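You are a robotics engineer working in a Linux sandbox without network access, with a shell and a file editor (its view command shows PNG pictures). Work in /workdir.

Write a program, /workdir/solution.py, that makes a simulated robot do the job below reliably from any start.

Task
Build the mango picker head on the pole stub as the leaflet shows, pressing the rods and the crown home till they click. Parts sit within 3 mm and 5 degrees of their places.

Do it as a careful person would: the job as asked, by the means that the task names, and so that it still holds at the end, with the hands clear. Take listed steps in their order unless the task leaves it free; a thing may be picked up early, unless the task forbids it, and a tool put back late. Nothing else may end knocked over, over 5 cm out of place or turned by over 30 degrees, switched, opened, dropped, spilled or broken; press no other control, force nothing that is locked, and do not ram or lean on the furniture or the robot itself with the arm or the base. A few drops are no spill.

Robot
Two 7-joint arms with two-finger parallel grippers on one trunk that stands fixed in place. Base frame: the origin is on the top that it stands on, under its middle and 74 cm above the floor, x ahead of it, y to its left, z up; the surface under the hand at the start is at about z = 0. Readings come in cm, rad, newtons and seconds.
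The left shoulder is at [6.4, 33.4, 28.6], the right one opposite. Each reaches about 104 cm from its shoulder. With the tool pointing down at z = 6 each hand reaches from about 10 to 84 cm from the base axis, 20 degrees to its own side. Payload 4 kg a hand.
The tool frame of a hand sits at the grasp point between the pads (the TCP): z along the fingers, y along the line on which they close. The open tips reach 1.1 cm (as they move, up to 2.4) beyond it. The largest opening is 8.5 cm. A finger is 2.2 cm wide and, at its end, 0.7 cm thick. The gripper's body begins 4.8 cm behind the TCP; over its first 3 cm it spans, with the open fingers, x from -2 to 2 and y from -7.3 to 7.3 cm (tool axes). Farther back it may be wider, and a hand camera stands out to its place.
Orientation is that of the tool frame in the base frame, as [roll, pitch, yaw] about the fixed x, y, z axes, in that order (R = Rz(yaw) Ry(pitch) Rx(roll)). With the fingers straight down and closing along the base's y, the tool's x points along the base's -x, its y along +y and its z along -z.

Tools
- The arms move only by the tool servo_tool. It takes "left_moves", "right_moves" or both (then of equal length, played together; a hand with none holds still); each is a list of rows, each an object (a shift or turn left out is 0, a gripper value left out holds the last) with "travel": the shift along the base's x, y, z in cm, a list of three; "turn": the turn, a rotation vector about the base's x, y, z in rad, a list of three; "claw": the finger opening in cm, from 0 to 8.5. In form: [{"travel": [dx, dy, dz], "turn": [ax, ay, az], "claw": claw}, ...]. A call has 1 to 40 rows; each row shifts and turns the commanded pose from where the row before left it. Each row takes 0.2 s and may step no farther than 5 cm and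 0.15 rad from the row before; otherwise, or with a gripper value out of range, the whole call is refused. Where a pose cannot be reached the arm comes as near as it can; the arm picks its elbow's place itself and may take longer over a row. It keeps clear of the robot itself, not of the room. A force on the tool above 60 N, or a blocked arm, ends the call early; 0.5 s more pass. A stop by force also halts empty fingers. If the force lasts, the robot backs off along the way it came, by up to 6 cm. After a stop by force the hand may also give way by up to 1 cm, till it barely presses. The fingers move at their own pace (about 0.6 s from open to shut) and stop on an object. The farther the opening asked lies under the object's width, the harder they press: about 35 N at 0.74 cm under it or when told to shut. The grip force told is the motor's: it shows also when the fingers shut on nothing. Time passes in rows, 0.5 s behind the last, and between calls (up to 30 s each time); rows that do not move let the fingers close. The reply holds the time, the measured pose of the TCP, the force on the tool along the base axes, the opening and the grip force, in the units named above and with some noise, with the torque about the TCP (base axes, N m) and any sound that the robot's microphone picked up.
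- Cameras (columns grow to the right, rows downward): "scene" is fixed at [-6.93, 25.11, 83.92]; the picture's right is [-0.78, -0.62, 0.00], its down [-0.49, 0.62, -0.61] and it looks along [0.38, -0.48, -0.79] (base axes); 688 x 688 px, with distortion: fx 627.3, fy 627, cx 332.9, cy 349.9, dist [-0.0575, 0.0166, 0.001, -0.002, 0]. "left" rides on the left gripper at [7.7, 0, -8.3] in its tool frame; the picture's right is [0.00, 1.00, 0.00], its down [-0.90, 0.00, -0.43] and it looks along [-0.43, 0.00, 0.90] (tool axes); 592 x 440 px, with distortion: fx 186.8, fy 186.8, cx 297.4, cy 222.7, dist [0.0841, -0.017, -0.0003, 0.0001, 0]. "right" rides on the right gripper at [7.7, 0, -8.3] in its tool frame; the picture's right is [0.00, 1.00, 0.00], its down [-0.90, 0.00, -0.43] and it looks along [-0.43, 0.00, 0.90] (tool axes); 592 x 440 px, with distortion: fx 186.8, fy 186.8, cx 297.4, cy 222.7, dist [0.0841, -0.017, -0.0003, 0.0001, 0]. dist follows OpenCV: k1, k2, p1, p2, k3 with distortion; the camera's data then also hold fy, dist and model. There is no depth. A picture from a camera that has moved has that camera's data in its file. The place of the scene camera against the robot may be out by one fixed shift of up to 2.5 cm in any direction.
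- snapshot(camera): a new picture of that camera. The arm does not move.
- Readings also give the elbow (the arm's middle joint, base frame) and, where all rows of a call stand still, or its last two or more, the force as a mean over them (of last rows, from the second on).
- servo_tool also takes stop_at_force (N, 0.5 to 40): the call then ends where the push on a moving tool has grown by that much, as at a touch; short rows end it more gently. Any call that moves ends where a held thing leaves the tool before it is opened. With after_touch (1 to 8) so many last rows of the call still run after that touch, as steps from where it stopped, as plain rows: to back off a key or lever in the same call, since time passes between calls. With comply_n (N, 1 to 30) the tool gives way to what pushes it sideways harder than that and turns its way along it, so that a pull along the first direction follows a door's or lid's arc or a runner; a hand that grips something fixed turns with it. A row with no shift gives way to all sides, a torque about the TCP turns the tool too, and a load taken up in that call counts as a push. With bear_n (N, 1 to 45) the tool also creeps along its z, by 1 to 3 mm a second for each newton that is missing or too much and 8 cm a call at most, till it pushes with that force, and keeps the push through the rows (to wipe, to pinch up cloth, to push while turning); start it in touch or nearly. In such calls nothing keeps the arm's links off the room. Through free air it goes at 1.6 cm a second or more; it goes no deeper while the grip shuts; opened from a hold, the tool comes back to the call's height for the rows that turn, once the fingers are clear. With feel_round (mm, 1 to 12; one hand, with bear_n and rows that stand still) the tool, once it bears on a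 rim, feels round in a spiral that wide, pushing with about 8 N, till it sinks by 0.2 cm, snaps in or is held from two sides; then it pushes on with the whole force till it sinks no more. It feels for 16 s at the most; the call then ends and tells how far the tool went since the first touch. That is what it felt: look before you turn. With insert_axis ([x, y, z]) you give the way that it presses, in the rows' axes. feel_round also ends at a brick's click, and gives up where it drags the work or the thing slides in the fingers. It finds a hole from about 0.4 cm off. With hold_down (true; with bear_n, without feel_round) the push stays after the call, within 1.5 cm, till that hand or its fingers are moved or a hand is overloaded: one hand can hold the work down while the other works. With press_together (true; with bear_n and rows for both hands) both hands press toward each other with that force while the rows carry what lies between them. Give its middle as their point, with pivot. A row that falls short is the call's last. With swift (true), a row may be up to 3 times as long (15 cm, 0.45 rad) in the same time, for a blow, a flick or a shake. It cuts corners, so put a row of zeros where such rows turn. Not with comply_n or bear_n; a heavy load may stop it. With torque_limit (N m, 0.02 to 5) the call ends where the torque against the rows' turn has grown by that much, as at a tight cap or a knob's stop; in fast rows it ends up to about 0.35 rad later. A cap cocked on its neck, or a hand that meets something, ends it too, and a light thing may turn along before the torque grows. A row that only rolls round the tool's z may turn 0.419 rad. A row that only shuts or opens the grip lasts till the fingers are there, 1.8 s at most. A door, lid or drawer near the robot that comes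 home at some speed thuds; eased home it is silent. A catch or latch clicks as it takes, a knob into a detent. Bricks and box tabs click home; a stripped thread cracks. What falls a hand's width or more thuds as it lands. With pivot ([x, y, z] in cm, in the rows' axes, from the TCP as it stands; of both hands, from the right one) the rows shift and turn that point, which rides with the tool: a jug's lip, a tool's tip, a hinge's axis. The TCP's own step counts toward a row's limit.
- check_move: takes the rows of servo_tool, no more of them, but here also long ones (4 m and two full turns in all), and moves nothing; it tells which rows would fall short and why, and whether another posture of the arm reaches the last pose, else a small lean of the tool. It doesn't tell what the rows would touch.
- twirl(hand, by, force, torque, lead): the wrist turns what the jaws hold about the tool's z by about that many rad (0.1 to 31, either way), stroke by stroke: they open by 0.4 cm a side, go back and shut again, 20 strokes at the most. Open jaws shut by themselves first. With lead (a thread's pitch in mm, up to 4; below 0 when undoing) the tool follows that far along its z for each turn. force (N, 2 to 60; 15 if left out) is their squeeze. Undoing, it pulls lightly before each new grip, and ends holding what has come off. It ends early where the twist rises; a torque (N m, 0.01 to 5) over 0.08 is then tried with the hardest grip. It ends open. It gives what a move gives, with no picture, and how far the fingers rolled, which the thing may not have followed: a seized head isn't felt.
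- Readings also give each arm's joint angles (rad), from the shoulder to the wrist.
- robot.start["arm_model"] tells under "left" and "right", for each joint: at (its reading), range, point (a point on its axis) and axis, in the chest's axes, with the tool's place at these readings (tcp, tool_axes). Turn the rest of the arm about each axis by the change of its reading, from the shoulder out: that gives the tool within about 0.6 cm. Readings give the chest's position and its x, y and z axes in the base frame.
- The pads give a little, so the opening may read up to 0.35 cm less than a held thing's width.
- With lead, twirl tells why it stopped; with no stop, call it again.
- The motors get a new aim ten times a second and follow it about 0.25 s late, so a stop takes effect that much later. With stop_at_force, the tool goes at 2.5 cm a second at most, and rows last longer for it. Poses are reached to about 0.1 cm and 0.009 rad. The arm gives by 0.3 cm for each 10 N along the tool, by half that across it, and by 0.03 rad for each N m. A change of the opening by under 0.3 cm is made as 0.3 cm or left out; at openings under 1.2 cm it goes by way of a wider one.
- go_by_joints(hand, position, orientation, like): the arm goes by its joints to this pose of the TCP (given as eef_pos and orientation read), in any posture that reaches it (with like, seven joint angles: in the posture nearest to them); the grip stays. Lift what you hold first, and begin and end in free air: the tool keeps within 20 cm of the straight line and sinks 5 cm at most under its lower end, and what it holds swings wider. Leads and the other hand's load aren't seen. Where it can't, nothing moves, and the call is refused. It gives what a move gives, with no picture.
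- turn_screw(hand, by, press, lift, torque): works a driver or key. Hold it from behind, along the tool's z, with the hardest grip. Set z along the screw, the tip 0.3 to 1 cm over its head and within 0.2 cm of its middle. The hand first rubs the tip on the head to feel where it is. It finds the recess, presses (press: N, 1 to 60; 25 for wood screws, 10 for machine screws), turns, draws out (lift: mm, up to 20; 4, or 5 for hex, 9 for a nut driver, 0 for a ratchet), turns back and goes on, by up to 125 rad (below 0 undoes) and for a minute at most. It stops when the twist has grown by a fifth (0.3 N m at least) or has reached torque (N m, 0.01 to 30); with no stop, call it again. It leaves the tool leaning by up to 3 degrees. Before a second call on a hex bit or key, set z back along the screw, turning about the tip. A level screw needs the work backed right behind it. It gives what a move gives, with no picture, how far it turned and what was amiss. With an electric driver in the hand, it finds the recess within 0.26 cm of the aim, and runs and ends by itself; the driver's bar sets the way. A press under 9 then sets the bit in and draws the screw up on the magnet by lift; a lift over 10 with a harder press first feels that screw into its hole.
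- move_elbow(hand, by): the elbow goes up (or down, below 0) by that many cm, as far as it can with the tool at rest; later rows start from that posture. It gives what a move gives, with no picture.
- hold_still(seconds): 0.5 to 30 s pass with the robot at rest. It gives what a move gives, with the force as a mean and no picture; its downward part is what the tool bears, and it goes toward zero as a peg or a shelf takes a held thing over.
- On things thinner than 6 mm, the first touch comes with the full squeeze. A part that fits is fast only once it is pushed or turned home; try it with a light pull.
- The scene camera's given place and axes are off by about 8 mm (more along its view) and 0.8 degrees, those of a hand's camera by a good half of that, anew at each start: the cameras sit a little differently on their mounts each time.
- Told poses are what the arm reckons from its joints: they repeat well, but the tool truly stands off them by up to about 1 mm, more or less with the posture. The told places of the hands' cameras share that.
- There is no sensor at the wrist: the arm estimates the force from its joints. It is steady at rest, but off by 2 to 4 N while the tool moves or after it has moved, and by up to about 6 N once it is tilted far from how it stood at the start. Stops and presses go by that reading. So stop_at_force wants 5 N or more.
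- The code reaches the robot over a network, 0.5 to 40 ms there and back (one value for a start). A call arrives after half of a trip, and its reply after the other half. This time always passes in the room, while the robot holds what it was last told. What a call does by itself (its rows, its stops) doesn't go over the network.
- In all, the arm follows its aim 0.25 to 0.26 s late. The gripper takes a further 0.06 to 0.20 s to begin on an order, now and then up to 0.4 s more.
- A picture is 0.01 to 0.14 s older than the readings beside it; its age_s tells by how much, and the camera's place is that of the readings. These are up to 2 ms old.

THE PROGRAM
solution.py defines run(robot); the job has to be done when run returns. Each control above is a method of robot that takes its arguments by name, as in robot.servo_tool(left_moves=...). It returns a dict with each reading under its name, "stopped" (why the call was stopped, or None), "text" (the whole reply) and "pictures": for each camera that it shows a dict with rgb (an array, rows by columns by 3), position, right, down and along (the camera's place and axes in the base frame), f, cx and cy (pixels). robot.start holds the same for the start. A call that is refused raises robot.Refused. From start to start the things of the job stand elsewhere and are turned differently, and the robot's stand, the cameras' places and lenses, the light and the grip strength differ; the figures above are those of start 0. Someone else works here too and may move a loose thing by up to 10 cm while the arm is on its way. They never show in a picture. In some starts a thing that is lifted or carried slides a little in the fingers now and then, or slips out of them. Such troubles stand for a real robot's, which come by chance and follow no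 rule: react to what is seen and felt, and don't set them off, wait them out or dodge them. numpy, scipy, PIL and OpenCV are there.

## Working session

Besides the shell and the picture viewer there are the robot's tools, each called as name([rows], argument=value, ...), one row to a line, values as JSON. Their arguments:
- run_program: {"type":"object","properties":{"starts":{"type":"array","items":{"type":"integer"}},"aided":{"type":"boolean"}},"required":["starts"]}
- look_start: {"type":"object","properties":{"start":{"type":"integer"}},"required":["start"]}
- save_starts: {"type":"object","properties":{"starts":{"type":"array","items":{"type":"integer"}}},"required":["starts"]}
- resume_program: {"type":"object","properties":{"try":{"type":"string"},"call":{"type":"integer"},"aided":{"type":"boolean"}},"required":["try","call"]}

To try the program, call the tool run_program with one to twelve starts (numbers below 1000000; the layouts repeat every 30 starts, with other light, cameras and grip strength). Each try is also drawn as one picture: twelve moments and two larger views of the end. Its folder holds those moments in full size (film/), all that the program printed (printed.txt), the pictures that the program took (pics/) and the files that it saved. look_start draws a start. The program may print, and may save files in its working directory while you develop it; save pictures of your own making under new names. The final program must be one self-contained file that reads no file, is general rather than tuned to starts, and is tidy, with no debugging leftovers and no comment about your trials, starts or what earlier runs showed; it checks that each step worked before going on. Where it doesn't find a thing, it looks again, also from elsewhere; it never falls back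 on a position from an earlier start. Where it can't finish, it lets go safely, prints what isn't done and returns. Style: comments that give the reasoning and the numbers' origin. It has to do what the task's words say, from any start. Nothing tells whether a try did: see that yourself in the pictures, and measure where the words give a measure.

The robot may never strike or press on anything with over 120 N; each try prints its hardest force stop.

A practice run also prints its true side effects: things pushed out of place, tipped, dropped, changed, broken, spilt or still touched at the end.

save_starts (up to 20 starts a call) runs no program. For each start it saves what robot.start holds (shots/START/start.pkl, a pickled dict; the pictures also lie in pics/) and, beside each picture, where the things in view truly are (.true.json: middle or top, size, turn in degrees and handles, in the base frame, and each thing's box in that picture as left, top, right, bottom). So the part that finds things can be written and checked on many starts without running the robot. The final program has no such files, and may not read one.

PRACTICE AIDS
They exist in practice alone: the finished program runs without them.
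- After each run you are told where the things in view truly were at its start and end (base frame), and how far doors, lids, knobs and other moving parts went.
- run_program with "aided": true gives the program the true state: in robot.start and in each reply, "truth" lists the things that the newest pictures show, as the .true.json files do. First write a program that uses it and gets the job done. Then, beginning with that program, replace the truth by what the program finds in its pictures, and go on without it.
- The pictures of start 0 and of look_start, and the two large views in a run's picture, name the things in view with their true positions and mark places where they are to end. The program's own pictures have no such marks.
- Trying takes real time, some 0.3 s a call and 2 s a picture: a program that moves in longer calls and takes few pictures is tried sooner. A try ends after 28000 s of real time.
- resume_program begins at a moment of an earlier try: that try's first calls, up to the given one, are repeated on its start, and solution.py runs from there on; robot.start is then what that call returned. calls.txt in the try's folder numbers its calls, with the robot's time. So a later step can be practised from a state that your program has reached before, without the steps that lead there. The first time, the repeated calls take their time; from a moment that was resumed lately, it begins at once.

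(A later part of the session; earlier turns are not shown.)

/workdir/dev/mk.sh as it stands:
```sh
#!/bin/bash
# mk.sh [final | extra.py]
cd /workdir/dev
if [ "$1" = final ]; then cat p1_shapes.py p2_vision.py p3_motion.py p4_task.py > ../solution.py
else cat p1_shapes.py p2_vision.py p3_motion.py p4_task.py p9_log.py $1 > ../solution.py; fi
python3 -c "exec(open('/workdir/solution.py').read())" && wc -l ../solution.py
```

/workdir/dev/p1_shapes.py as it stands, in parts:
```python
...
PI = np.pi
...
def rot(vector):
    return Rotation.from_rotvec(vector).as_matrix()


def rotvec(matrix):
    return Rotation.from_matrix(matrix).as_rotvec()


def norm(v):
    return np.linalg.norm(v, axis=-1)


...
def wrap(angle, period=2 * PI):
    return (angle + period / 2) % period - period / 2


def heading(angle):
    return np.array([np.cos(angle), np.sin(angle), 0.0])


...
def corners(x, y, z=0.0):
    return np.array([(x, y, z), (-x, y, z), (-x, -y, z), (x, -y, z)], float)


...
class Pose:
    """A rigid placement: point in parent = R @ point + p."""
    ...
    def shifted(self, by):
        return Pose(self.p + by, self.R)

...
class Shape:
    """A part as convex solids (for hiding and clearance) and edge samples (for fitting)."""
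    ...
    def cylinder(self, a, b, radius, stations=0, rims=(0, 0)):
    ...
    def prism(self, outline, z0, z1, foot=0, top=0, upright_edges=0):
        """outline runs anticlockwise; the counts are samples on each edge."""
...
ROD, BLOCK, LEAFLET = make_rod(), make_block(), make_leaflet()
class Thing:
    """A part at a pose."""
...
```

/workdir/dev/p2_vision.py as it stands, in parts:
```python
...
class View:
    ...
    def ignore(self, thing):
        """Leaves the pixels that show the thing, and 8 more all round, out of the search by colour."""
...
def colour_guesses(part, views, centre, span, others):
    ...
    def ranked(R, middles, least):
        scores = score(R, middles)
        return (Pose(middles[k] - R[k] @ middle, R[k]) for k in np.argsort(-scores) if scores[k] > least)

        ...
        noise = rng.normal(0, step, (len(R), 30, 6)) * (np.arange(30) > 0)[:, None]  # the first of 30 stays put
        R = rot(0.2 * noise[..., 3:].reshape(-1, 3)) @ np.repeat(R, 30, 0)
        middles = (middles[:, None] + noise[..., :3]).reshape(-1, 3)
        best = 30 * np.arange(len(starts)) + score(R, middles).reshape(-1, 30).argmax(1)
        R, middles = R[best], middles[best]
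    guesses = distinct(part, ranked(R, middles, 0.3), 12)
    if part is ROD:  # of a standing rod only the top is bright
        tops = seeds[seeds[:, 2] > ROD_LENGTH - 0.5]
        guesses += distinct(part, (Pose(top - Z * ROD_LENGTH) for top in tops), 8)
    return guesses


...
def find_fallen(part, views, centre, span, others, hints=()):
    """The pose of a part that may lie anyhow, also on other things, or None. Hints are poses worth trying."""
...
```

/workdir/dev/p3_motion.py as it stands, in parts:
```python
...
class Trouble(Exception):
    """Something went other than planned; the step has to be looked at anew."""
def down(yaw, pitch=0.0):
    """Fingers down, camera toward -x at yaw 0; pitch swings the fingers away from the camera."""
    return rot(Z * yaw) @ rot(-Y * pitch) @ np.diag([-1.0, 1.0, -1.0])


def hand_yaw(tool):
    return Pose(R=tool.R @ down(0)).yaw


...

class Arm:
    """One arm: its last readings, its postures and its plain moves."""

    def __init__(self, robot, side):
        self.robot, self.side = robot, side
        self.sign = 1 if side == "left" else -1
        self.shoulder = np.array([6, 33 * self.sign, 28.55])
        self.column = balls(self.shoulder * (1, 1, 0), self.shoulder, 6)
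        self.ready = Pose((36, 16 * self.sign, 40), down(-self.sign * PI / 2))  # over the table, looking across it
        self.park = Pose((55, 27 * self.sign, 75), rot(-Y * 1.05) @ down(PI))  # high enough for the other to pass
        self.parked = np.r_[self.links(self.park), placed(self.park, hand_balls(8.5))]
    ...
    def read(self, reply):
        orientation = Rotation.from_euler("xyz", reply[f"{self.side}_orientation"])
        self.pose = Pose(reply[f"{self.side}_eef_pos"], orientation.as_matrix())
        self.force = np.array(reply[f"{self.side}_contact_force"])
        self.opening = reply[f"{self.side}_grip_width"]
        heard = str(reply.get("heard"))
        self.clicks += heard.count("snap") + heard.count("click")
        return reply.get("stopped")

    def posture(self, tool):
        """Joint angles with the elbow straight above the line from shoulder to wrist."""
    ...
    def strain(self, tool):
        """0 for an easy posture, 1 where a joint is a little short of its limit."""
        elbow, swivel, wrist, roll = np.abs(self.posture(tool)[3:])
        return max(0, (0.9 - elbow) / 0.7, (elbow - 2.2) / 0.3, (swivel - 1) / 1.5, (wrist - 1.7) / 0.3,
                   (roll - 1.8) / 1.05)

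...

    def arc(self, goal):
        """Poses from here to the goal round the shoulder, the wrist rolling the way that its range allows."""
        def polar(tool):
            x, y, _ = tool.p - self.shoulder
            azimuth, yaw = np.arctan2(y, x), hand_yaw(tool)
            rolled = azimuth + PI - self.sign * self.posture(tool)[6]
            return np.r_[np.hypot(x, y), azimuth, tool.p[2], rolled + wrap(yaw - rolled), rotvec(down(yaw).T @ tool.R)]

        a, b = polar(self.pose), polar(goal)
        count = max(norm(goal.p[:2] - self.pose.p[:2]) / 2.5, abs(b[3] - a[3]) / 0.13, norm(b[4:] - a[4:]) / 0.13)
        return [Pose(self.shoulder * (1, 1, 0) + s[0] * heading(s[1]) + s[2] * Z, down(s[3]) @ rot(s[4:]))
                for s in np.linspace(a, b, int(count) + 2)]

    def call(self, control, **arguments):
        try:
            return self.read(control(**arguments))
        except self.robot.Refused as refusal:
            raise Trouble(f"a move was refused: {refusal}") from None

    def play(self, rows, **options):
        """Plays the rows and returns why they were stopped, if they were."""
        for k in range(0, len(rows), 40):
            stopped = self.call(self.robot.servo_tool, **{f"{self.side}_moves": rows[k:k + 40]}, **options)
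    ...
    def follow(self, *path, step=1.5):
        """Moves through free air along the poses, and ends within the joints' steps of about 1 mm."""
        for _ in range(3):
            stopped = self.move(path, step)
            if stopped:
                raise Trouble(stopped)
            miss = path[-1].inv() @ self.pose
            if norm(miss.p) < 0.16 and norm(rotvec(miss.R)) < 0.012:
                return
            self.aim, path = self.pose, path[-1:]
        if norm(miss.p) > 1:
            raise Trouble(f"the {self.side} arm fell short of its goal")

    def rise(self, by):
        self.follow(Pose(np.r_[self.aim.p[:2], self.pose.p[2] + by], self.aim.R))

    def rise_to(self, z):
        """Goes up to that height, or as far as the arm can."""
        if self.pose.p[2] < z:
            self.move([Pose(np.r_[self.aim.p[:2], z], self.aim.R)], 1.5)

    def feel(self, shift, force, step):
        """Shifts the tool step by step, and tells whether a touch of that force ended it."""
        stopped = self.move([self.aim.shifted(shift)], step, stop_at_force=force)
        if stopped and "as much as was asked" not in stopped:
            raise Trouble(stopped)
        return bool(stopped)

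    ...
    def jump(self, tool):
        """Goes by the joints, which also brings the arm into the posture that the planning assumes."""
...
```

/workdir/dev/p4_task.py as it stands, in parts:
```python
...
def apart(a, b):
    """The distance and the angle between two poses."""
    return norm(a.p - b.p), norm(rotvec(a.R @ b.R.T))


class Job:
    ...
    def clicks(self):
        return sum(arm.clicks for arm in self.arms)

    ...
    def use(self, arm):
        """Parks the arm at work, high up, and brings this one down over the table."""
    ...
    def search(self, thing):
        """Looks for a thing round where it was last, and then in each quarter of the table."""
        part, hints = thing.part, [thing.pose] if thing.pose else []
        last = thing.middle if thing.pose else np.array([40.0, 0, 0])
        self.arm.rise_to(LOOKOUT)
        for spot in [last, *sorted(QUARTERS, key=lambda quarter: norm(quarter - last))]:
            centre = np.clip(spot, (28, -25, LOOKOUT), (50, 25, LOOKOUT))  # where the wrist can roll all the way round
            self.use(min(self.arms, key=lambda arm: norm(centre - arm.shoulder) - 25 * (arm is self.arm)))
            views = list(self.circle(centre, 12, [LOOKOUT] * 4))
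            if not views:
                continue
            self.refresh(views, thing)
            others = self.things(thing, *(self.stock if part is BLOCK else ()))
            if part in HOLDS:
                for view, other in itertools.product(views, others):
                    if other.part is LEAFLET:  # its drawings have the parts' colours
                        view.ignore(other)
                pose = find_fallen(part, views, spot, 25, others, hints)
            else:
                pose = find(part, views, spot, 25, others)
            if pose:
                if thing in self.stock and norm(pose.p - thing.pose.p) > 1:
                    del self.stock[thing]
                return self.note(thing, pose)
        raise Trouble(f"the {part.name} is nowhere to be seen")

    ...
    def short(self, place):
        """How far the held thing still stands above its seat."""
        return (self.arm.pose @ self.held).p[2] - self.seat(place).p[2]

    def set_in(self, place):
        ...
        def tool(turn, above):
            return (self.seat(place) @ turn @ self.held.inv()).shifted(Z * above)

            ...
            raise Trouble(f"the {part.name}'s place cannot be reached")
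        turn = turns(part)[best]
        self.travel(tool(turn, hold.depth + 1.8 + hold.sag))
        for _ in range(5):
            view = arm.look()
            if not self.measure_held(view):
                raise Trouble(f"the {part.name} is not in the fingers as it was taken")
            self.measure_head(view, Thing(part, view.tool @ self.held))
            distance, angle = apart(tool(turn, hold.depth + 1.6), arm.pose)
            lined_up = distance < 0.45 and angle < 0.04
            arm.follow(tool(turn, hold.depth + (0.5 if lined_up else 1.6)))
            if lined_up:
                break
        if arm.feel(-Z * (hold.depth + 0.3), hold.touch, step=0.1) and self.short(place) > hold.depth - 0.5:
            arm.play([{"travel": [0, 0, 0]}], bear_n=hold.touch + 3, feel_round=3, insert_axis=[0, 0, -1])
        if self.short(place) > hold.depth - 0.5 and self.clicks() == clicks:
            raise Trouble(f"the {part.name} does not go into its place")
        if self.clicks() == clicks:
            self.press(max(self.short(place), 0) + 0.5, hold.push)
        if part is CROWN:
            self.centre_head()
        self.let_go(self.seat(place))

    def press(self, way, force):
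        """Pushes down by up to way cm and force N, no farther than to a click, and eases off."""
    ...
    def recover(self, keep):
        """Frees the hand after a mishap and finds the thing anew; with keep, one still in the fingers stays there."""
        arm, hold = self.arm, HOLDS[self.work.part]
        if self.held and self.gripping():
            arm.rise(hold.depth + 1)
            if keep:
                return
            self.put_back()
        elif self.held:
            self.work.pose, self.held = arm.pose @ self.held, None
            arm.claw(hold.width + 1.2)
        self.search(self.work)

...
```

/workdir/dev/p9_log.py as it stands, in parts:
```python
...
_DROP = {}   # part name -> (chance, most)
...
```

```bash
cd /workdir; n=$(grep -n "passed its limit" runs/016_start29/log.txt | head -1 | cut -d: -f1); sed -n "$((n-24)),$((n+10))p" runs/016_start29/log.txt | sed 's/ el\[[^]]*\]//; s/ q3 [-0-9.]*//; s/mount \[[^]]*\]//' | cut -c1-235; grep -A22 "chose .* pitch \(0.[6-9]\|1\)" runs/016_start7/log.txt | head -60| grep -v "PIC\|refresh\|block" | sed 's/ el\[[^]]*\]//; s/ q3 [-0-9.]*//' | cut -c1-200
```

```text
> fit_part rod  #273
> take rod  #273
> choose rod  #273
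  chose left pitch 1.25
   #274 t559 l servo 1 {'claw': 2.4} p[33.13, -7.34, 25.01] F[-0.7, -0.8, -1.8] w2.37/0.1 q7 -1.62  
   #275 t564 l servo 23  p[23.58, -24.87, 12.72] F[-2.1, -0.9, -1.0] w2.37/0.1 q7 0.33  
  PIC 60 #276 left w 2.37  tool [23.58, -24.87, 12.72] [1.5539, -2.403, 0.2458]
> refresh  rod #276
  fit rod block q0.87 [22.94, -27.79, -0.0] yaw 77.3 lean 0.0 moved [-0.02, 0.01, 0.0] | err [-0.06, 0.11, -0.0] dyaw 0.3 tilt 0 z [0.0, 3.4]
  fit rod q0.84 [18.55, -35.34, 3.96] yaw 65.5 lean 89.9 moved [-0.28, 0.07, 0.0] | err [-0.16, 0.06, 0.16] dyaw -0.0 tilt 90 z [3.2, 4.4]
   #277 t565 l servo 1  p[23.38, -24.78, 12.77] F[-1.7, -0.8, -1.4] w2.37/0.0 q7 0.32  
  PIC 61 #278 left w 2.37  tool [23.38, -24.78, 12.77] [1.5539, -2.403, 0.2458]
> refresh  rod #278
  fit rod block q0.90 [22.94, -27.76, -0.0] yaw 77.3 lean 0.0 moved [0.0, 0.03, 0.0] | err [-0.06, 0.14, -0.0] dyaw 0.3 tilt 0 z [0.0, 3.4]
  fit rod q0.86 [18.56, -35.31, 3.96] yaw 65.5 lean 89.9 moved [0.01, 0.04, 0.0] | err [-0.16, 0.1, 0.16] dyaw 0.0 tilt 90 z [3.2, 4.4]
   #279 t566 l servo 1  p[23.36, -24.78, 12.77] F[-1.5, -0.7, -1.2] w2.37/0.1 q7 0.32  
   #280 t571 l servo 22 {'stop_at_force': 8} p[22.4, -26.71, 6.63] F[-0.3, -1.5, -1.2] w2.37/0.1 q7 0.28  
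   #281 t573 l servo 8 {'stop_at_force': 6} p[22.42, -26.7, 5.99] F[-1.6, -0.1, 1.2] w2.37/0.0 q7 0.28  
   #282 t573 l servo 1  p[22.42, -26.7, 6.07] F[-2.0, -1.1, -2.1] w2.37/0.2 q7 0.28  
   #283 t574 l servo 1 {'claw': 0.0} p[22.46, -26.73, 6.11] F[-1.9, -1.1, -1.3] w0.81/31.7 q7 0.28  
   #284 t575 l servo 2  p[22.47, -26.7, 8.15] F[-0.8, -1.5, -2.1] w0.81/31.8 q7 0.29  
> set_in  #284
   #285 t583 l servo 40  p[31.78, -11.3, 27.32] F[-1.3, -0.5, -2.2] w0.81/31.6 q7 -0.83 {'left hand out of reach, approached as far as the arm can': 'row 30 (row 30: joint 6 at its end (1 is at the shoulder); short by 0.9 cm and 0.017 
   #286 t585 l servo 11  p[32.64, -7.14, 18.11] F[-3.8, -6.6, 24.4] w0.92/31.4 q7 -0.81  
   #287 t587 l servo 5  p[34.75, -4.61, 18.67] F[-3.0, 0.2, -2.6] w0.0/25.5 q7 -0.80 {'stops so far': '1, the hardest at 62 N'} STOP stopped in row 5 (left hand): the force on the tool passed its limit at 62 N (the readings are from af
  TROUBLE in set_in: stopped in row 5 (left hand): the force on the tool passed its limit at 62 N (the readings are from after the stop); the commanded pose is now the measured one
Mishap with the rod: stopped in row 5 (left hand): the force on the tool passed its limit at 62 N (the readings are from after the stop); the commanded pose is now the measured one
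> recover  #287
   #288 t588 l servo 1 {'claw': 2.0} p[34.43, -4.83, 18.74] F[-4.9, 0.3, -2.8] w2.0/0.0 q7 -0.80 {'stops so far': '1, the hardest at 62 N'} 
> search rod #288
   #289 t590 l servo 9  p[34.4, -4.83, 32.12] F[-4.0, -1.1, -2.2] w2.0/0.2 q7 -1.02 {'stops so far': '1, the hardest at 62 N'} 
   #290 t593 l servo 12  p[36.1, -3.13, 32.1] F[0.6, -1.8, -1.2] w2.0/0.1 q7 -1.83 {'stops so far': '1, the hardest at 62 N'} 
   #291 t594 l servo 1  p[36.44, -2.82, 31.96] F[-0.1, -2.0, -1.8] w2.0/0.1 q7 -1.84 {'stops so far': '1, the hardest at 62 N'} 
  PIC 62 #292 left w 2.0  tool [36.44, -2.82, 31.96] [-2.8633, -1.2873, -0.0018]
   #293 t596 l servo 9  p[37.81, -5.87, 31.95] F[-1.1, -0.8, 0.1] w2.0/0.0 q7 -1.13 {'stops so far': '1, the hardest at 62 N'} 
  chose right pitch 0.8
   #93 t202 l servo 36  p[36.0, 16.02, 40.0] F[-1.9, 1.0, -2.6] w2.0/0.1 q7 -2.14  
   #94 t208 l go_by 0  p[54.97, 26.97, 74.99] F[0.1, 1.7, -2.3] w2.0/0.0 q7 -0.21  
   #95 t214 r go_by 0  p[35.96, -16.03, 39.99] F[0.2, -1.2, 0.3] w8.52/0.0 q7 -2.08  
   #96 t216 r servo 1 {'claw': 2.4} p[35.96, -16.03, 39.99] F[-0.3, -1.3, 1.0] w2.37/0.1 q7 -2.09  
   #97 t221 r servo 26  p[42.93, 23.71, 8.61] F[0.2, 2.5, 0.0] w2.41/0.0 q7 -1.97  
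  fit rod q0.84 [56.7, 15.9, 0.4] yaw 150.5 lean 90.0 moved [0.12, 0.08, 0.0] | err [0.02, 0.01, 0.0] dyaw -0.0 tilt 90 z [-0.1, 0.9]
   #99 t222 r servo 1  p[43.09, 23.7, 8.5] F[0.1, 2.3, 0.9] w2.41/0.0 q7 -1.97  
  fit rod q0.82 [56.77, 15.86, 0.4] yaw 150.5 lean 90.0 moved [0.07, -0.04, 0.0] | err [0.08, -0.03, 0.0] dyaw 0.0 tilt 90 z [-0.1, 0.9]
   #101 t223 r servo 1  p[43.14, 23.63, 8.5] F[0.2, 2.6, 1.0] w2.41/0.1 q7 -1.97  
   #102 t229 r servo 27 {'stop_at_force': 8} p[48.26, 20.63, 2.88] F[-3.3, 4.2, 0.5] w2.41/0.1 q7 -2.02  
   #103 t232 r servo 8 {'stop_at_force': 6} p[48.26, 20.66, 2.54] F[-1.9, 4.5, 0.9] w2.41/0.7 q7 -2.02  STOP stopped in row 8 (right hand): the force on the tool changed by as much as was asked; the c
   #104 t232 r servo 1  p[48.25, 20.67, 2.62] F[-1.5, 4.2, -1.2] w2.41/0.1 q7 -2.02  
   #105 t233 r servo 1 {'claw': 0.0} p[48.26, 20.67, 2.62] F[-1.7, 4.2, -1.2] w0.81/22.4 q7 -2.02  
   #106 t234 r servo 2  p[48.27, 20.62, 4.62] F[0.2, 3.7, -2.1] w0.81/23.2 q7 -2.00  
> set_in  #106
   #107 t239 r servo 18  p[35.7, 8.56, 22.07] F[-1.0, -3.3, -0.1] w0.81/22.7 q7 -1.24  
  fit rod q0.77 [33.67, 9.79, 12.48] yaw 150.1 lean 1.3 moved [-0.07, 0.09, 0.17] | err [-0.02, 0.03, -0.02] dyaw -0.0 tilt 1 z [12.4, 23.5]
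--
  chose left pitch 0.8
   #194 t362 r servo 35  p[36.03, -15.97, 39.99] F[-1.5, 0.6, -1.2] w2.0/0.1 q7 -2.15  
   #195 t368 r go_by 0  p[55.03, -27.01, 75.04] F[1.4, 3.7, 1.1] w2.0/0.1 q7 -0.21  
   #196 t374 l go_by 0  p[35.98, 15.99, 40.04] F[-1.5, 1.8, -0.7] w2.0/0.1 q7 -2.09  
   #197 t375 l servo 1 {'claw': 2.4} p[36.01, 15.99, 39.96] F[-1.5, 2.3, -0.8] w2.41/0.0 q7 -2.08  
   #198 t384 l servo 40  p[46.44, 6.44, 8.46] F[-1.4, 1.0, 0.5] w2.41/0.1 q7 1.67  
  fit crown q0.72 [30.05, 20.6, 0.0] yaw 11.2 lean 0.0 moved [0.01, 0.03, 0.0] | err [-0.05, 0.0, -0.05] dyaw -0.8 tilt 0 z [0.0, 6.9]
  fit rod q0.87 [33.98, -3.86, 0.4] yaw 39.9 lean 90.0 moved [-0.35, -0.23, 0.0] | err [-0.3, -0.24, 0.0] dyaw 0.0 tilt 90 z [-0.1, 0.9]
   #200 t385 l servo 1  p[46.11, 6.21, 8.46] F[-1.5, 1.0, 1.0] w2.41/0.1 q7 1.66  
  fit crown q0.75 [30.11, 20.58, 0.0] yaw 11.1 lean 0.0 moved [0.07, -0.03, 0.0] | err [0.01, -0.02, -0.05] dyaw -0.9 tilt 0 z [0.0, 6.9]
  fit rod q0.83 [34.03, -3.83, 0.4] yaw 40.0 lean 90.0 moved [0.05, 0.03, 0.0] | err [-0.26, -0.19, 0.0] dyaw -0.0 tilt 90 z [-0.1, 0.9]
   #202 t385 l servo 1  p[46.14, 6.22, 8.46] F[-1.4, 0.8, 1.0] w2.41/0.1 q7 1.66  
   #203 t391 l servo 27 {'stop_at_force': 8} p[41.74, 2.49, 2.78] F[-1.0, 0.3, 0.3] w2.41/0.0 q7 1.59  
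   #204 t393 l servo 8 {'stop_at_force': 6} p[41.81, 2.52, 2.51] F[-1.0, -0.1, 0.7] w2.41/0.0 q7 1.60  STOP stopped in row 8 (left hand): the force on the tool changed by as much as was asked; the com
   #205 t394 l servo 1  p[41.8, 2.53, 2.6] F[-1.3, 0.0, 0.1] w2.41/0.0 q7 1.59  
   #206 t395 l servo 1 {'claw': 0.0} p[41.8, 2.53, 2.6] F[-1.1, 0.1, 0.0] w0.81/22.6 q7 1.59  
   #207 t396 l servo 2  p[41.81, 2.49, 4.61] F[-1.5, 1.4, -1.0] w0.81/23.0 q7 1.58  
```

```bash
cd /workdir; grep "#285 " runs/016_start29/log.txt; grep -c "out of reach" runs/01*/log.txt | grep -v ":0"; grep -h "out of reach" runs/01*/log.txt | sed 's/ el\[[^]]*\]//' | cut -c1-420; sed -n 280,288p runs/016_start29/calls.txt | cut -c1-200; grep -rh -i "check_move" -A3 runs/00*/printed.txt | head -20 | cut -c1-400; grep -n "check_move" dev/*.py | head
```

```text
   #285 t583 l servo 40  p[31.78, -11.3, 27.32] F[-1.3, -0.5, -2.2] w0.81/31.6 el[33.08, 10.19, 51.3] q3 -0.57 q7 -0.83 {'left hand out of reach, approached as far as the arm can': 'row 30 (row 30: joint 6 at its end (1 is at the shoulder); short by 0.9 cm and 0.017 rad)'} 
runs/014_start18/log.txt:3
runs/015_start18/log.txt:1
runs/015_start29/log.txt:4
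runs/016_start29/log.txt:1
   #2 t3 l servo 7  p[53.79, -8.05, 35.46] F[-0.1, 2.3, -0.4] w8.53/0.1 q3 -0.25 q7 2.42 {'left hand out of reach, approached as far as the arm can': 'row 6 (row 6: joint 6 at its end (1 is at the shoulder); short by 1.2 cm and 0.0 rad)'} 
   #3 t3 l servo 2  p[53.7, -7.98, 35.77] F[-0.3, 0.7, 1.2] w8.53/0.0 q3 -0.22 q7 2.42 {'left hand out of reach, approached as far as the arm can': 'row 1 (row 1: joint 6 at its end (1 is at the shoulder); short by 1.1 cm and 0.0 rad)'} 
   #4 t4 l servo 2  p[53.7, -7.99, 35.82] F[-0.3, 1.1, 1.0] w8.53/0.1 q3 -0.22 q7 2.42 {'left hand out of reach, approached as far as the arm can': 'row 1 (row 1: joint 6 at its end (1 is at the shoulder); short by 1.0 cm and 0.0 rad)'} 
   #2 t3 l servo 7  p[53.79, -8.05, 35.46] F[-0.1, 2.3, -0.4] w8.53/0.1 q3 -0.25 q7 2.42 {'left hand out of reach, approached as far as the arm can': 'row 6 (row 6: joint 6 at its end (1 is at the shoulder); short by 1.2 cm and 0.0 rad)'} 
   #83 t199 l servo 22 {'claw': 0} p[24.5, -33.04, 23.58] F[-0.3, -0.9, -1.5] w0.81/32.0 q3 -0.44 q7 -0.30 {'left hand out of reach, approached as far as the arm can': 'row 4 (row 4: joint 4 at its end (1 is at the shoulder); short by 1.2 cm and 0.0 rad)'} STOP INJECTED: the held thing left the tool
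   #85 t201 l servo 3  p[24.51, -32.88, 24.29] F[0.4, -0.9, -1.9] w8.52/0.1 q3 -0.44 q7 -0.29 {'left hand out of reach, approached as far as the arm can': 'row 1 (row 1: joint 4 at its end (1 is at the shoulder); short by 0.5 cm and 0.0 rad)'} 
   #86 t202 l servo 2  p[24.52, -32.88, 24.82] F[0.5, -1.3, -1.2] w8.52/0.1 q3 -0.44 q7 -0.30 {'left hand out of reach, approached as far as the arm can': 'row 1 (row 1: joint 4 at its end (1 is at the shoulder); short by 0.8 cm and 0.0 rad)'} 
   #87 t203 l servo 2  p[24.45, -32.83, 25.14] F[0.4, -0.5, -1.2] w8.52/0.0 q3 -0.44 q7 -0.30 {'left hand out of reach, approached as far as the arm can': 'row 1 (row 1: joint 4 at its end (1 is at the shoulder); short by 0.7 cm and 0.0 rad)'} 
   #285 t583 l servo 40  p[31.78, -11.3, 27.32] F[-1.3, -0.5, -2.2] w0.81/31.6 q3 -0.57 q7 -0.83 {'left hand out of reach, approached as far as the arm can': 'row 30 (row 30: joint 6 at its end (1 is at the shoulder); short by 0.9 cm and 0.017 rad)'} 
280 570.6 s servo_tool
281 572.7 s servo_tool
282 573.4 s servo_tool
283 574.5 s servo_tool
284 575.4 s servo_tool
285 582.7 s servo_tool
286 585.4 s servo_tool
287 587.0 s servo_tool
288 588.1 s servo_tool
dev/e2.py:3:    print(robot.check_move(left_moves=[{'travel':[60,0,0]}])['text'])
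dev/e2.py:4:    c=robot.check_move(left_moves=[{'travel':[0,10,0]},{'travel':[-40,-10,-30]}]); print(c)
dev/e2.py:5:    print(robot.check_move(left_moves=[{'turn':[0,0,1.5]},{'turn':[0,0,1.5]},{'turn':[0,0,1.5]}])['text'])
dev/e2.py:6:    print(robot.check_move(left_moves=[{'turn':[0,0,-1.5]},{'turn':[0,0,-1.5]},{'turn':[0,0,-1.5]}])['text'])
```

```bash
cd /workdir; grep -l -i "reach\|short" runs/00*/printed.txt; grep -h -i "reach\|short" runs/00*/printed.txt | head -8 | cut -c1-900
cat > dev/x_chk.py <<'EOF'

def _build(robot):
    job = Job(robot)
    for arm in job.arms: arm.rise_to(38)
    for arm in job.arms: arm.jump(arm.park)
    arm = job.arms[1]; job.use(arm)
    for rows in ([{"travel": [1, 0, 0]}] * 3, [{"travel": [4, 0, 0]}] * 14 + [{"travel": [-4, 0, 0]}] * 14, [{"travel": [0, 0, 4]}] * 12,
                 [{"turn": [0, 0, .14]}] * 12 + [{"turn": [0, 0, -.14]}] * 12, [{"travel": [0, 0, 1]}] * 41):
        try: print("R", robot.r.check_move(left_moves=rows))
        except Exception as e: print("R refused", e)
    r = robot.r.servo_tool(left_moves=[{"travel": [4, 0, 0]}] * 14 + [{"travel": [-4, 0, 0]}] * 14); print("R", r["text"])
    r = robot.r.servo_tool(left_moves=[{"travel": [0, 0, 0]}]); print("R", r["left_eef_pos"])
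_run = _build
EOF
dev/mk.sh x_chk.py
```

```text
runs/006_start0/printed.txt
left hand would fall short: row 1 (row 1: joint 6 at its end (1 is at the shoulder); short by 51.3 cm and 0.0 rad; no clear posture reaches the last pose from here)
{'stopped': None, 'text': 'every row is in reach', 'every row is in reach': '', 'pictures': {}}
every row is in reach
left hand would fall short: row 1, 2, 3 (row 1: joint 6, 7 at its end (1 is at the shoulder); short by 0.1 cm and 0.314 rad; another posture of the arm reaches the last pose)
1643 ../solution.py
```

run_program(starts=[24], aided=true)

```text
start 24: the program ran to its end; ended at 29 s after 12 calls; force stops 0; side effects: none; picture: runs/017_start24/film.png
truly, at the start (base frame, cm): picker hub middle [47.0, 15.9, 3.0], turned 62.0 degrees; fruit cushion middle [65.9, 14.1, 1.6], turned 147.0 degrees; basket rod middle [53.0, -8.8, 6.3], turned 169.0 degrees; basket rod middle [48.1, -7.9, 6.3], turned 169.0 degrees; basket rod middle [43.2, -6.9, 6.3], turned 169.0 degrees; basket rod middle [52.0, -14.2, 6.3], turned 169.0 degrees; basket rod middle [47.1, -13.3, 6.3], turned 169.0 degrees; basket rod middle [42.2, -12.3, 6.3], turned 169.0 degrees; finger crown middle [82.6, -8.3, 3.5], turned 14.0 degrees; leaflet middle [55.8, -31.5, 13.3], turned 179.0 degrees; rod block middle [47.6, -10.6, 1.7], turned 169.0 degrees
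truly, at the end (base frame, cm): picker hub middle [47.0, 15.9, 3.0], turned 62.0 degrees; fruit cushion middle [65.9, 14.1, 1.6], turned 147.0 degrees; basket rod middle [53.0, -8.8, 6.3], turned 169.0 degrees; basket rod middle [48.1, -7.9, 6.3], turned 169.0 degrees; basket rod middle [43.2, -6.9, 6.3], turned 169.0 degrees; basket rod middle [52.0, -14.2, 6.3], turned 169.0 degrees; basket rod middle [47.1, -13.3, 6.3], turned 169.0 degrees; basket rod middle [42.2, -12.3, 6.3], turned 169.0 degrees; finger crown middle [82.6, -8.3, 3.5], turned 14.0 degrees
R {'stopped': None, 'text': 'every row is in reach', 'every row is in reach': '', 'truth': [{'name': 'picker hub', 'centre': [47.0
R {'stopped': None, 'text': 'left hand would fall short: row 7, 8, 9, 10, 11, 12, 13, 14 (row 7: joint 6 at its end (1 is at the s
R {'stopped': None, 'text': 'left hand would fall short: row 4, 5, 6, 7, 8, 9, 10, 11, 12 (row 4: joint 6 at its end (1 is at the 
R {'stopped': None, 'text': 'every row is in reach', 'every row is in reach': '', 'truth': [{'name': 'picker hub', 'centre': [47.0
R refused the rows must be a list of 1 to 40 entries
R t: 28.2
left_eef_pos: [63.17, 16.04, 39.96]
left_orientation: [3.14, -0.003, 1.568]
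left_contact_force: [1.5, 0.6, 0.9]
left_torque: [-0.19, 0.23, 0.05]
left_grip_width: 8.52
left_finger_force: 0.1
left_joint angles: [0.295, 0.864, 0.068, 0.208, -0.056, 2.07, -1.845]
left_elbow: [36.81, 24.19, 55.9]
left hand out of reach, approached as far as the arm can: row 7 (row 7: joint 6 at its end (1 is at the shoulder); short by 0.8 cm
right_eef_pos: [55.04, -27.02, 75.04]
right_orientation: [3.138, -1.045, 0.0]
right_contact_force: [0.4, 0.7, 0.4]
right_torque: [-0.03, 0.2, -0.36]
right_grip_width: 8.52
right_finger_force: 0.1
right_joint angles: [0.281, -0.031, 0.017, 0.916, 0.246, 1.236, -0.216]
right_elbow: [4.92, -33.91, 70.6]
left joints allow a turn about the tool's z of: [4.887, -1.222]
chest position: [0.0, -0.01, 28.6]
chest axes: [[1.0, 0.0, 0.0], [0.0, 1.0, 0.0], [0.0, 0.0, 1.0]]
R [63.18, 16.06, 39.94]
calls 5 pics 0 cpu 0
```

```bash
cd /workdir; grep -v "^   #" runs/017_start24/log.txt | cut -c1-1200
```

```text
R {'stopped': None, 'text': 'every row is in reach', 'every row is in reach': '', 'truth': [{'name': 'picker hub', 'centre': [47.0, 15.9, 3.0], 'size': [11.6, 11.6, 6.0], 'yaw': 62.0, 'tilt': 0, 'foot_top_z': [0.0, 6.0]}, {'name': 'fruit cushion', 'centre': [65.9, 14.1, 1.6], 'size': [5.8, 5.8, 3.1], 'yaw': 147.0, 'tilt': 0, 'foot_top_z': [0.0, 3.1]}, {'name': 'basket rod', 'centre': [53.0, -8.8, 6.3], 'size': [0.8, 0.8, 11.0], 'yaw': 169.0, 'tilt': 0, 'foot_top_z': [0.8, 11.8]}, {'name': 'basket rod', 'centre': [48.1, -7.9, 6.3], 'size': [0.8, 0.8, 11.0], 'yaw': 169.0, 'tilt': 0, 'foot_top_z': [0.8, 11.8]}, {'name': 'basket rod', 'centre': [43.2, -6.9, 6.3], 'size': [0.8, 0.8, 11.0], 'yaw': 169.0, 'tilt': 0, 'foot_top_z': [0.8, 11.8]}, {'name': 'basket rod', 'centre': [52.0, -14.2, 6.3], 'size': [0.8, 0.8, 11.0], 'yaw': 169.0, 'tilt':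 0, 'foot_top_z': [0.8, 11.8]}, {'name': 'basket rod', 'centre': [47.1, -13.3, 6.3], 'size': [0.8, 0.8, 11.0], 'yaw': 169.0, 'tilt': 0, 'foot_top_z': [0.8, 11.8]}, {'name': 'basket rod', 'centre': [42.2, -12.3, 6.3], 'size': [0.8, 0.8, 11.0], 'yaw': 169.0, 'tilt': 0, 'foot_top_z': [0.8, 11.8]}, {'name': 'finger crown', 'centre': [82.6, -8.3, 3.5], 'si
R {'stopped': None, 'text': 'left hand would fall short: row 7, 8, 9, 10, 11, 12, 13, 14 (row 7: joint 6 at its end (1 is at the shoulder); short by 0.8 cm and 0.0 rad; another posture of the arm reaches the last pose)', 'left hand would fall short': 'row 7, 8, 9, 10, 11, 12, 13, 14 (row 7: joint 6 at its end (1 is at the shoulder); short by 0.8 cm and 0.0 rad; another posture of the arm reaches the last pose)', 'truth': [{'name': 'picker hub', 'centre': [47.0, 15.9, 3.0], 'size': [11.6, 11.6, 6.0], 'yaw': 62.0, 'tilt': 0, 'foot_top_z': [0.0, 6.0]}, {'name': 'fruit cushion', 'centre': [65.9, 14.1, 1.6], 'size': [5.8, 5.8, 3.1], 'yaw': 147.0, 'tilt': 0, 'foot_top_z': [0.0, 3.1]}, {'name': 'basket rod', 'centre': [53.0, -8.8, 6.3], 'size': [0.8, 0.8, 11.0], 'yaw': 169.0, 'tilt': 0, 'foot_top_z': [0.8, 11.8]}, {'name': 'basket rod', 'centre': [48.1, -7.9, 6.3], 'size': [0.8, 0.8, 11.0], 'yaw': 169.0, 'tilt': 0, 'foot_top_z': [0.8, 11.8]}, {'name': 'basket rod', 'centre': [43.2, -6.9, 6.3], 'size': [0.8, 0.8, 11.0], 'yaw': 169.0, 'tilt': 0, 'foot_top_z': [0.8, 11.8]}, {'name': 'basket rod', 'centre': [52.0, -14.2, 6.3], 'size': [0.8, 0.8, 11.0], 'yaw': 169.0, 'tilt': 0, 'foot_top_z': [
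R {'stopped': None, 'text': 'left hand would fall short: row 4, 5, 6, 7, 8, 9, 10, 11, 12 (row 4: joint 6 at its end (1 is at the shoulder); short by 2.2 cm and 0.0 rad; no clear posture reaches the last pose from here)', 'left hand would fall short': 'row 4, 5, 6, 7, 8, 9, 10, 11, 12 (row 4: joint 6 at its end (1 is at the shoulder); short by 2.2 cm and 0.0 rad; no clear posture reaches the last pose from here)', 'truth': [{'name': 'picker hub', 'centre': [47.0, 15.9, 3.0], 'size': [11.6, 11.6, 6.0], 'yaw': 62.0, 'tilt': 0, 'foot_top_z': [0.0, 6.0]}, {'name': 'fruit cushion', 'centre': [65.9, 14.1, 1.6], 'size': [5.8, 5.8, 3.1], 'yaw': 147.0, 'tilt': 0, 'foot_top_z': [0.0, 3.1]}, {'name': 'basket rod', 'centre': [53.0, -8.8, 6.3], 'size': [0.8, 0.8, 11.0], 'yaw': 169.0, 'tilt': 0, 'foot_top_z': [0.8, 11.8]}, {'name': 'basket rod', 'centre': [48.1, -7.9, 6.3], 'size': [0.8, 0.8, 11.0], 'yaw': 169.0, 'tilt': 0, 'foot_top_z': [0.8, 11.8]}, {'name': 'basket rod', 'centre': [43.2, -6.9, 6.3], 'size': [0.8, 0.8, 11.0], 'yaw': 169.0, 'tilt': 0, 'foot_top_z': [0.8, 11.8]}, {'name': 'basket rod', 'centre': [52.0, -14.2, 6.3], 'size': [0.8, 0.8, 11.0], 'yaw': 169.0, 'tilt': 0, 'foot_top_z':
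R {'stopped': None, 'text': 'every row is in reach', 'every row is in reach': '', 'truth': [{'name': 'picker hub', 'centre': [47.0, 15.9, 3.0], 'size': [11.6, 11.6, 6.0], 'yaw': 62.0, 'tilt': 0, 'foot_top_z': [0.0, 6.0]}, {'name': 'fruit cushion', 'centre': [65.9, 14.1, 1.6], 'size': [5.8, 5.8, 3.1], 'yaw': 147.0, 'tilt': 0, 'foot_top_z': [0.0, 3.1]}, {'name': 'basket rod', 'centre': [53.0, -8.8, 6.3], 'size': [0.8, 0.8, 11.0], 'yaw': 169.0, 'tilt': 0, 'foot_top_z': [0.8, 11.8]}, {'name': 'basket rod', 'centre': [48.1, -7.9, 6.3], 'size': [0.8, 0.8, 11.0], 'yaw': 169.0, 'tilt': 0, 'foot_top_z': [0.8, 11.8]}, {'name': 'basket rod', 'centre': [43.2, -6.9, 6.3], 'size': [0.8, 0.8, 11.0], 'yaw': 169.0, 'tilt': 0, 'foot_top_z': [0.8, 11.8]}, {'name': 'basket rod', 'centre': [52.0, -14.2, 6.3], 'size': [0.8, 0.8, 11.0], 'yaw': 169.0, 'tilt': 0, 'foot_top_z': [0.8, 11.8]}, {'name': 'basket rod', 'centre': [47.1, -13.3, 6.3], 'size': [0.8, 0.8, 11.0], 'yaw': 169.0, 'tilt': 0, 'foot_top_z': [0.8, 11.8]}, {'name': 'basket rod', 'centre': [42.2, -12.3, 6.3], 'size': [0.8, 0.8, 11.0], 'yaw': 169.0, 'tilt': 0, 'foot_top_z': [0.8, 11.8]}, {'name': 'finger crown', 'centre': [82.6, -8.3, 3.5], 'si
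R refused the rows must be a list of 1 to 40 entries
R t: 28.2
left_eef_pos: [63.17, 16.04, 39.96]
left_orientation: [3.14, -0.003, 1.568]
left_contact_force: [1.5, 0.6, 0.9]
left_torque: [-0.19, 0.23, 0.05]
left_grip_width: 8.52
left_finger_force: 0.1
left_joint angles: [0.295, 0.864, 0.068, 0.208, -0.056, 2.07, -1.845]
left_elbow: [36.81, 24.19, 55.9]
left hand out of reach, approached as far as the arm can: row 7 (row 7: joint 6 at its end (1 is at the shoulder); short by 0.8 cm and 0.0 rad)
right_eef_pos: [55.04, -27.02, 75.04]
right_orientation: [3.138, -1.045, 0.0]
right_contact_force: [0.4, 0.7, 0.4]
right_torque: [-0.03, 0.2, -0.36]
right_grip_width: 8.52
right_finger_force: 0.1
right_joint angles: [0.281, -0.031, 0.017, 0.916, 0.246, 1.236, -0.216]
right_elbow: [4.92, -33.91, 70.6]
left joints allow a turn about the tool's z of: [4.887, -1.222]
chest position: [0.0, -0.01, 28.6]
chest axes: [[1.0, 0.0, 0.0], [0.0, 1.0, 0.0], [0.0, 0.0, 1.0]]
R [63.18, 16.06, 39.94]
```

```bash
cd /workdir; python3 - <<'EOF'
import re,glob,numpy as np
out={}
for f in glob.glob('runs/01[1236]_*/log.txt'):
    on=False
    for l in open(f):
        if l.startswith('>'): on=l.startswith('> set_in')
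        m=re.match(r'  fit (\w+) q([\d.]+).* err (\[.*?\]).* z \[([\d.]+)',l)
        if on and m and not (m[1]=='hub' and m[4]=='5.0'): out.setdefault(m[1],[]).append((eval(m[3])[2],f[5:16]))
for k,v in out.items():
    v.sort(); print(k,len(v),v[:3],v[-6:])
EOF
```

```text
hub 22 [(-0.02, '013_start9/'), (-0.01, '016_start7/'), (0.0, '013_start12')] [(0.14, '013_start11'), (0.15, '013_start6/'), (0.17, '013_start8/'), (0.18, '013_start14'), (0.18, '016_start29'), (0.19, '013_start13')]
cushion 25 [(-0.24, '011_start0/'), (-0.19, '011_start0/'), (-0.13, '011_start0/')] [(0.08, '013_start15'), (0.1, '013_start7/'), (0.13, '013_start13'), (0.13, '013_start8/'), (0.13, '016_start29'), (0.14, '013_start6/')]
rod 147 [(-0.12, '013_start13'), (-0.11, '012_start1/'), (-0.11, '013_start11')] [(0.28, '013_start12'), (0.28, '016_start7/'), (0.31, '013_start8/'), (0.33, '013_start8/'), (1.43, '016_start29'), (1.8, '016_start17')]
crown 28 [(-0.03, '013_start9/'), (-0.02, '016_start11'), (-0.02, '016_start11')] [(0.2, '016_start7/'), (0.22, '013_start7/'), (0.22, '013_start8/'), (0.22, '016_start7/'), (0.23, '013_start3/'), (4.54, '013_start11')]
```

```bash
cd /workdir/dev && python3 - <<'EOF'
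m=open('p3_motion.py').read()
m=m.replace('''        return reply.get("stopped")
''','''        if "out of reach" in reply.get("text", ""):  # a row that falls short is the call's last
            return reply.get("stopped") or f"the {self.side} arm fell short of its goal"
        return reply.get("stopped")
''')
old=m[m.index("    def arc(self, goal):"):m.index("    def call(")]
new='''    def arc(self, goal):
        """Poses from here to the goal round the shoulder, the wrist rolling the way that its range allows."""
        def polar(tool):
            x, y, _ = tool.p - self.shoulder
            azimuth, yaw = np.arctan2(y, x), hand_yaw(tool)
            rolled = azimuth + PI - self.sign * self.posture(tool)[6]
            return np.r_[np.hypot(x, y), azimuth, tool.p[2], rolled + wrap(yaw - rolled), rotvec(down(yaw).T @ tool.R)]

        def way(*knots):
            for a, b in zip(knots, knots[1:]):
                count = max(np.hypot(b[0] - a[0], (b[1] - a[1]) * max(a[0], b[0])) / 2.5, norm(b[3:] - a[3:]) / 0.14)
                for s in np.linspace(a, b, int(count) + 1, endpoint=False):
                    yield Pose(self.shoulder * (1, 1, 0) + s[0] * heading(s[1]) + s[2] * Z, down(s[3]) @ rot(s[4:]))
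            yield goal

        # The wrist cannot bend far back toward the shoulder, so a leaning hand may have to stand up on the way.
        start, end = polar(self.pose), polar(goal)
        ways = [list(way(start, *((start + share * (end - start)) * (1, 1, 1, 1, 0, 0, 0) for share in shares), end))
                for shares in ((), (0.25, 0.75), (0.05, 0.95))]
        return min(ways, key=lambda poses: max(1, *(self.strain(pose.shifted(5 * Z)) for pose in poses[1:])))

'''
m=m.replace(old,new)
m=m.replace('''        if norm(miss.p) > 1:
            raise Trouble(f"the {self.side} arm fell short of its goal")
''','''        if norm(miss.p) > 1:
            raise Trouble(f"the {self.side} arm does not get to its goal")
''')
m=m.replace('''

class Arm:''','''

def make_stand():
    """The mast's foot and the arms' columns, whose grey edges are not to be taken for a part."""
    shape = Shape()
    shape.prism(corners(10, 6.5) - 2 * X, 0, 13)
    for y in (-33, 33):
        shape.cylinder((6, y, 0), (6, y, 34), 7.5)
    return Thing(shape, Pose())


class Arm:''')
open('p3_motion.py','w').write(m)

s=open('p2_vision.py').read()
s=s.replace("for k in np.argsort(-scores) if scores[k] > least)","for k in np.argsort(-scores)[:1000] if scores[k] > least)")
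s=s.replace("for top in tops), 8)","for top in tops[:1000]), 8)")
open('p2_vision.py','w').write(s)

s=open('p4_task.py').read()
s=s.replace('''                for view, other in itertools.product(views, others):
                    if other.part is LEAFLET:  # its drawings have the parts' colours
                        view.ignore(other)
                pose = find_fallen(part, views, spot, 25, others, hints)
''','''                decoys = [make_stand(), *(other for other in others if other.part is LEAFLET)]  # it shows the parts
                for view, decoy in itertools.product(views, decoys):
                    view.ignore(decoy)
                pose = find_fallen(part, views, spot, 25, others + decoys[:1], hints)
''')
s=s.replace('''            distance, angle = apart(tool(turn, hold.depth + 1.6), arm.pose)
            lined_up = distance < 0.45 and angle < 0.04
            arm.follow(tool(turn, hold.depth + (0.5 if lined_up else 1.6)))
            if lined_up:
                break
        if arm.feel(-Z * (hold.depth + 0.3), hold.touch, step=0.1) and self.short(place) > hold.depth - 0.5:
            arm.play([{"travel": [0, 0, 0]}], bear_n=hold.touch + 3, feel_round=3, insert_axis=[0, 0, -1])
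        if self.short(place) > hold.depth - 0.5 and self.clicks() == clicks:
            raise Trouble(f"the {part.name} does not go into its place")
        if self.clicks() == clicks:
            self.press(max(self.short(place), 0) + 0.5, hold.push)
''','''            distance, angle = apart(tool(turn, hold.depth + 1.4), arm.pose)
            arm.follow(tool(turn, hold.depth + 1.4))
            if distance < 0.6 and angle < 0.04:
                break
        if arm.feel(-Z * (hold.depth + 1.2), hold.touch, step=0.1) and self.short(place) > hold.depth - 0.5:
            arm.play([{"travel": [0, 0, 0]}], bear_n=hold.touch + 3, feel_round=3, insert_axis=[0, 0, -1])
        # A rod may also seem to stand high because it has slid down in the fingers; then a short push clicks it.
        entered = self.short(place) < hold.depth - 0.5
        if self.clicks() == clicks and (entered or part is ROD):
            self.press(max(self.short(place), 0) + 0.5 if entered else 0.3, hold.push)
        if self.clicks() == clicks and not entered:
            raise Trouble(f"the {part.name} does not go into its place")
''')
s=s.replace('''            arm.rise(hold.depth + 1)
            if keep:''','''            arm.rise_to(arm.pose.p[2] + hold.depth + 1)
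            if keep:''')
open('p4_task.py','w').write(s)
EOF
cat > x_inj.py <<'EOF'

_DROP.update(hub=(0.7, 1, 20), cushion=(0.7, 1, 20), rod=(0.45, 2, 24), crown=(0.5, 1, 32))
EOF
./mk.sh x_inj.py
```

```text
1652 ../solution.py
```

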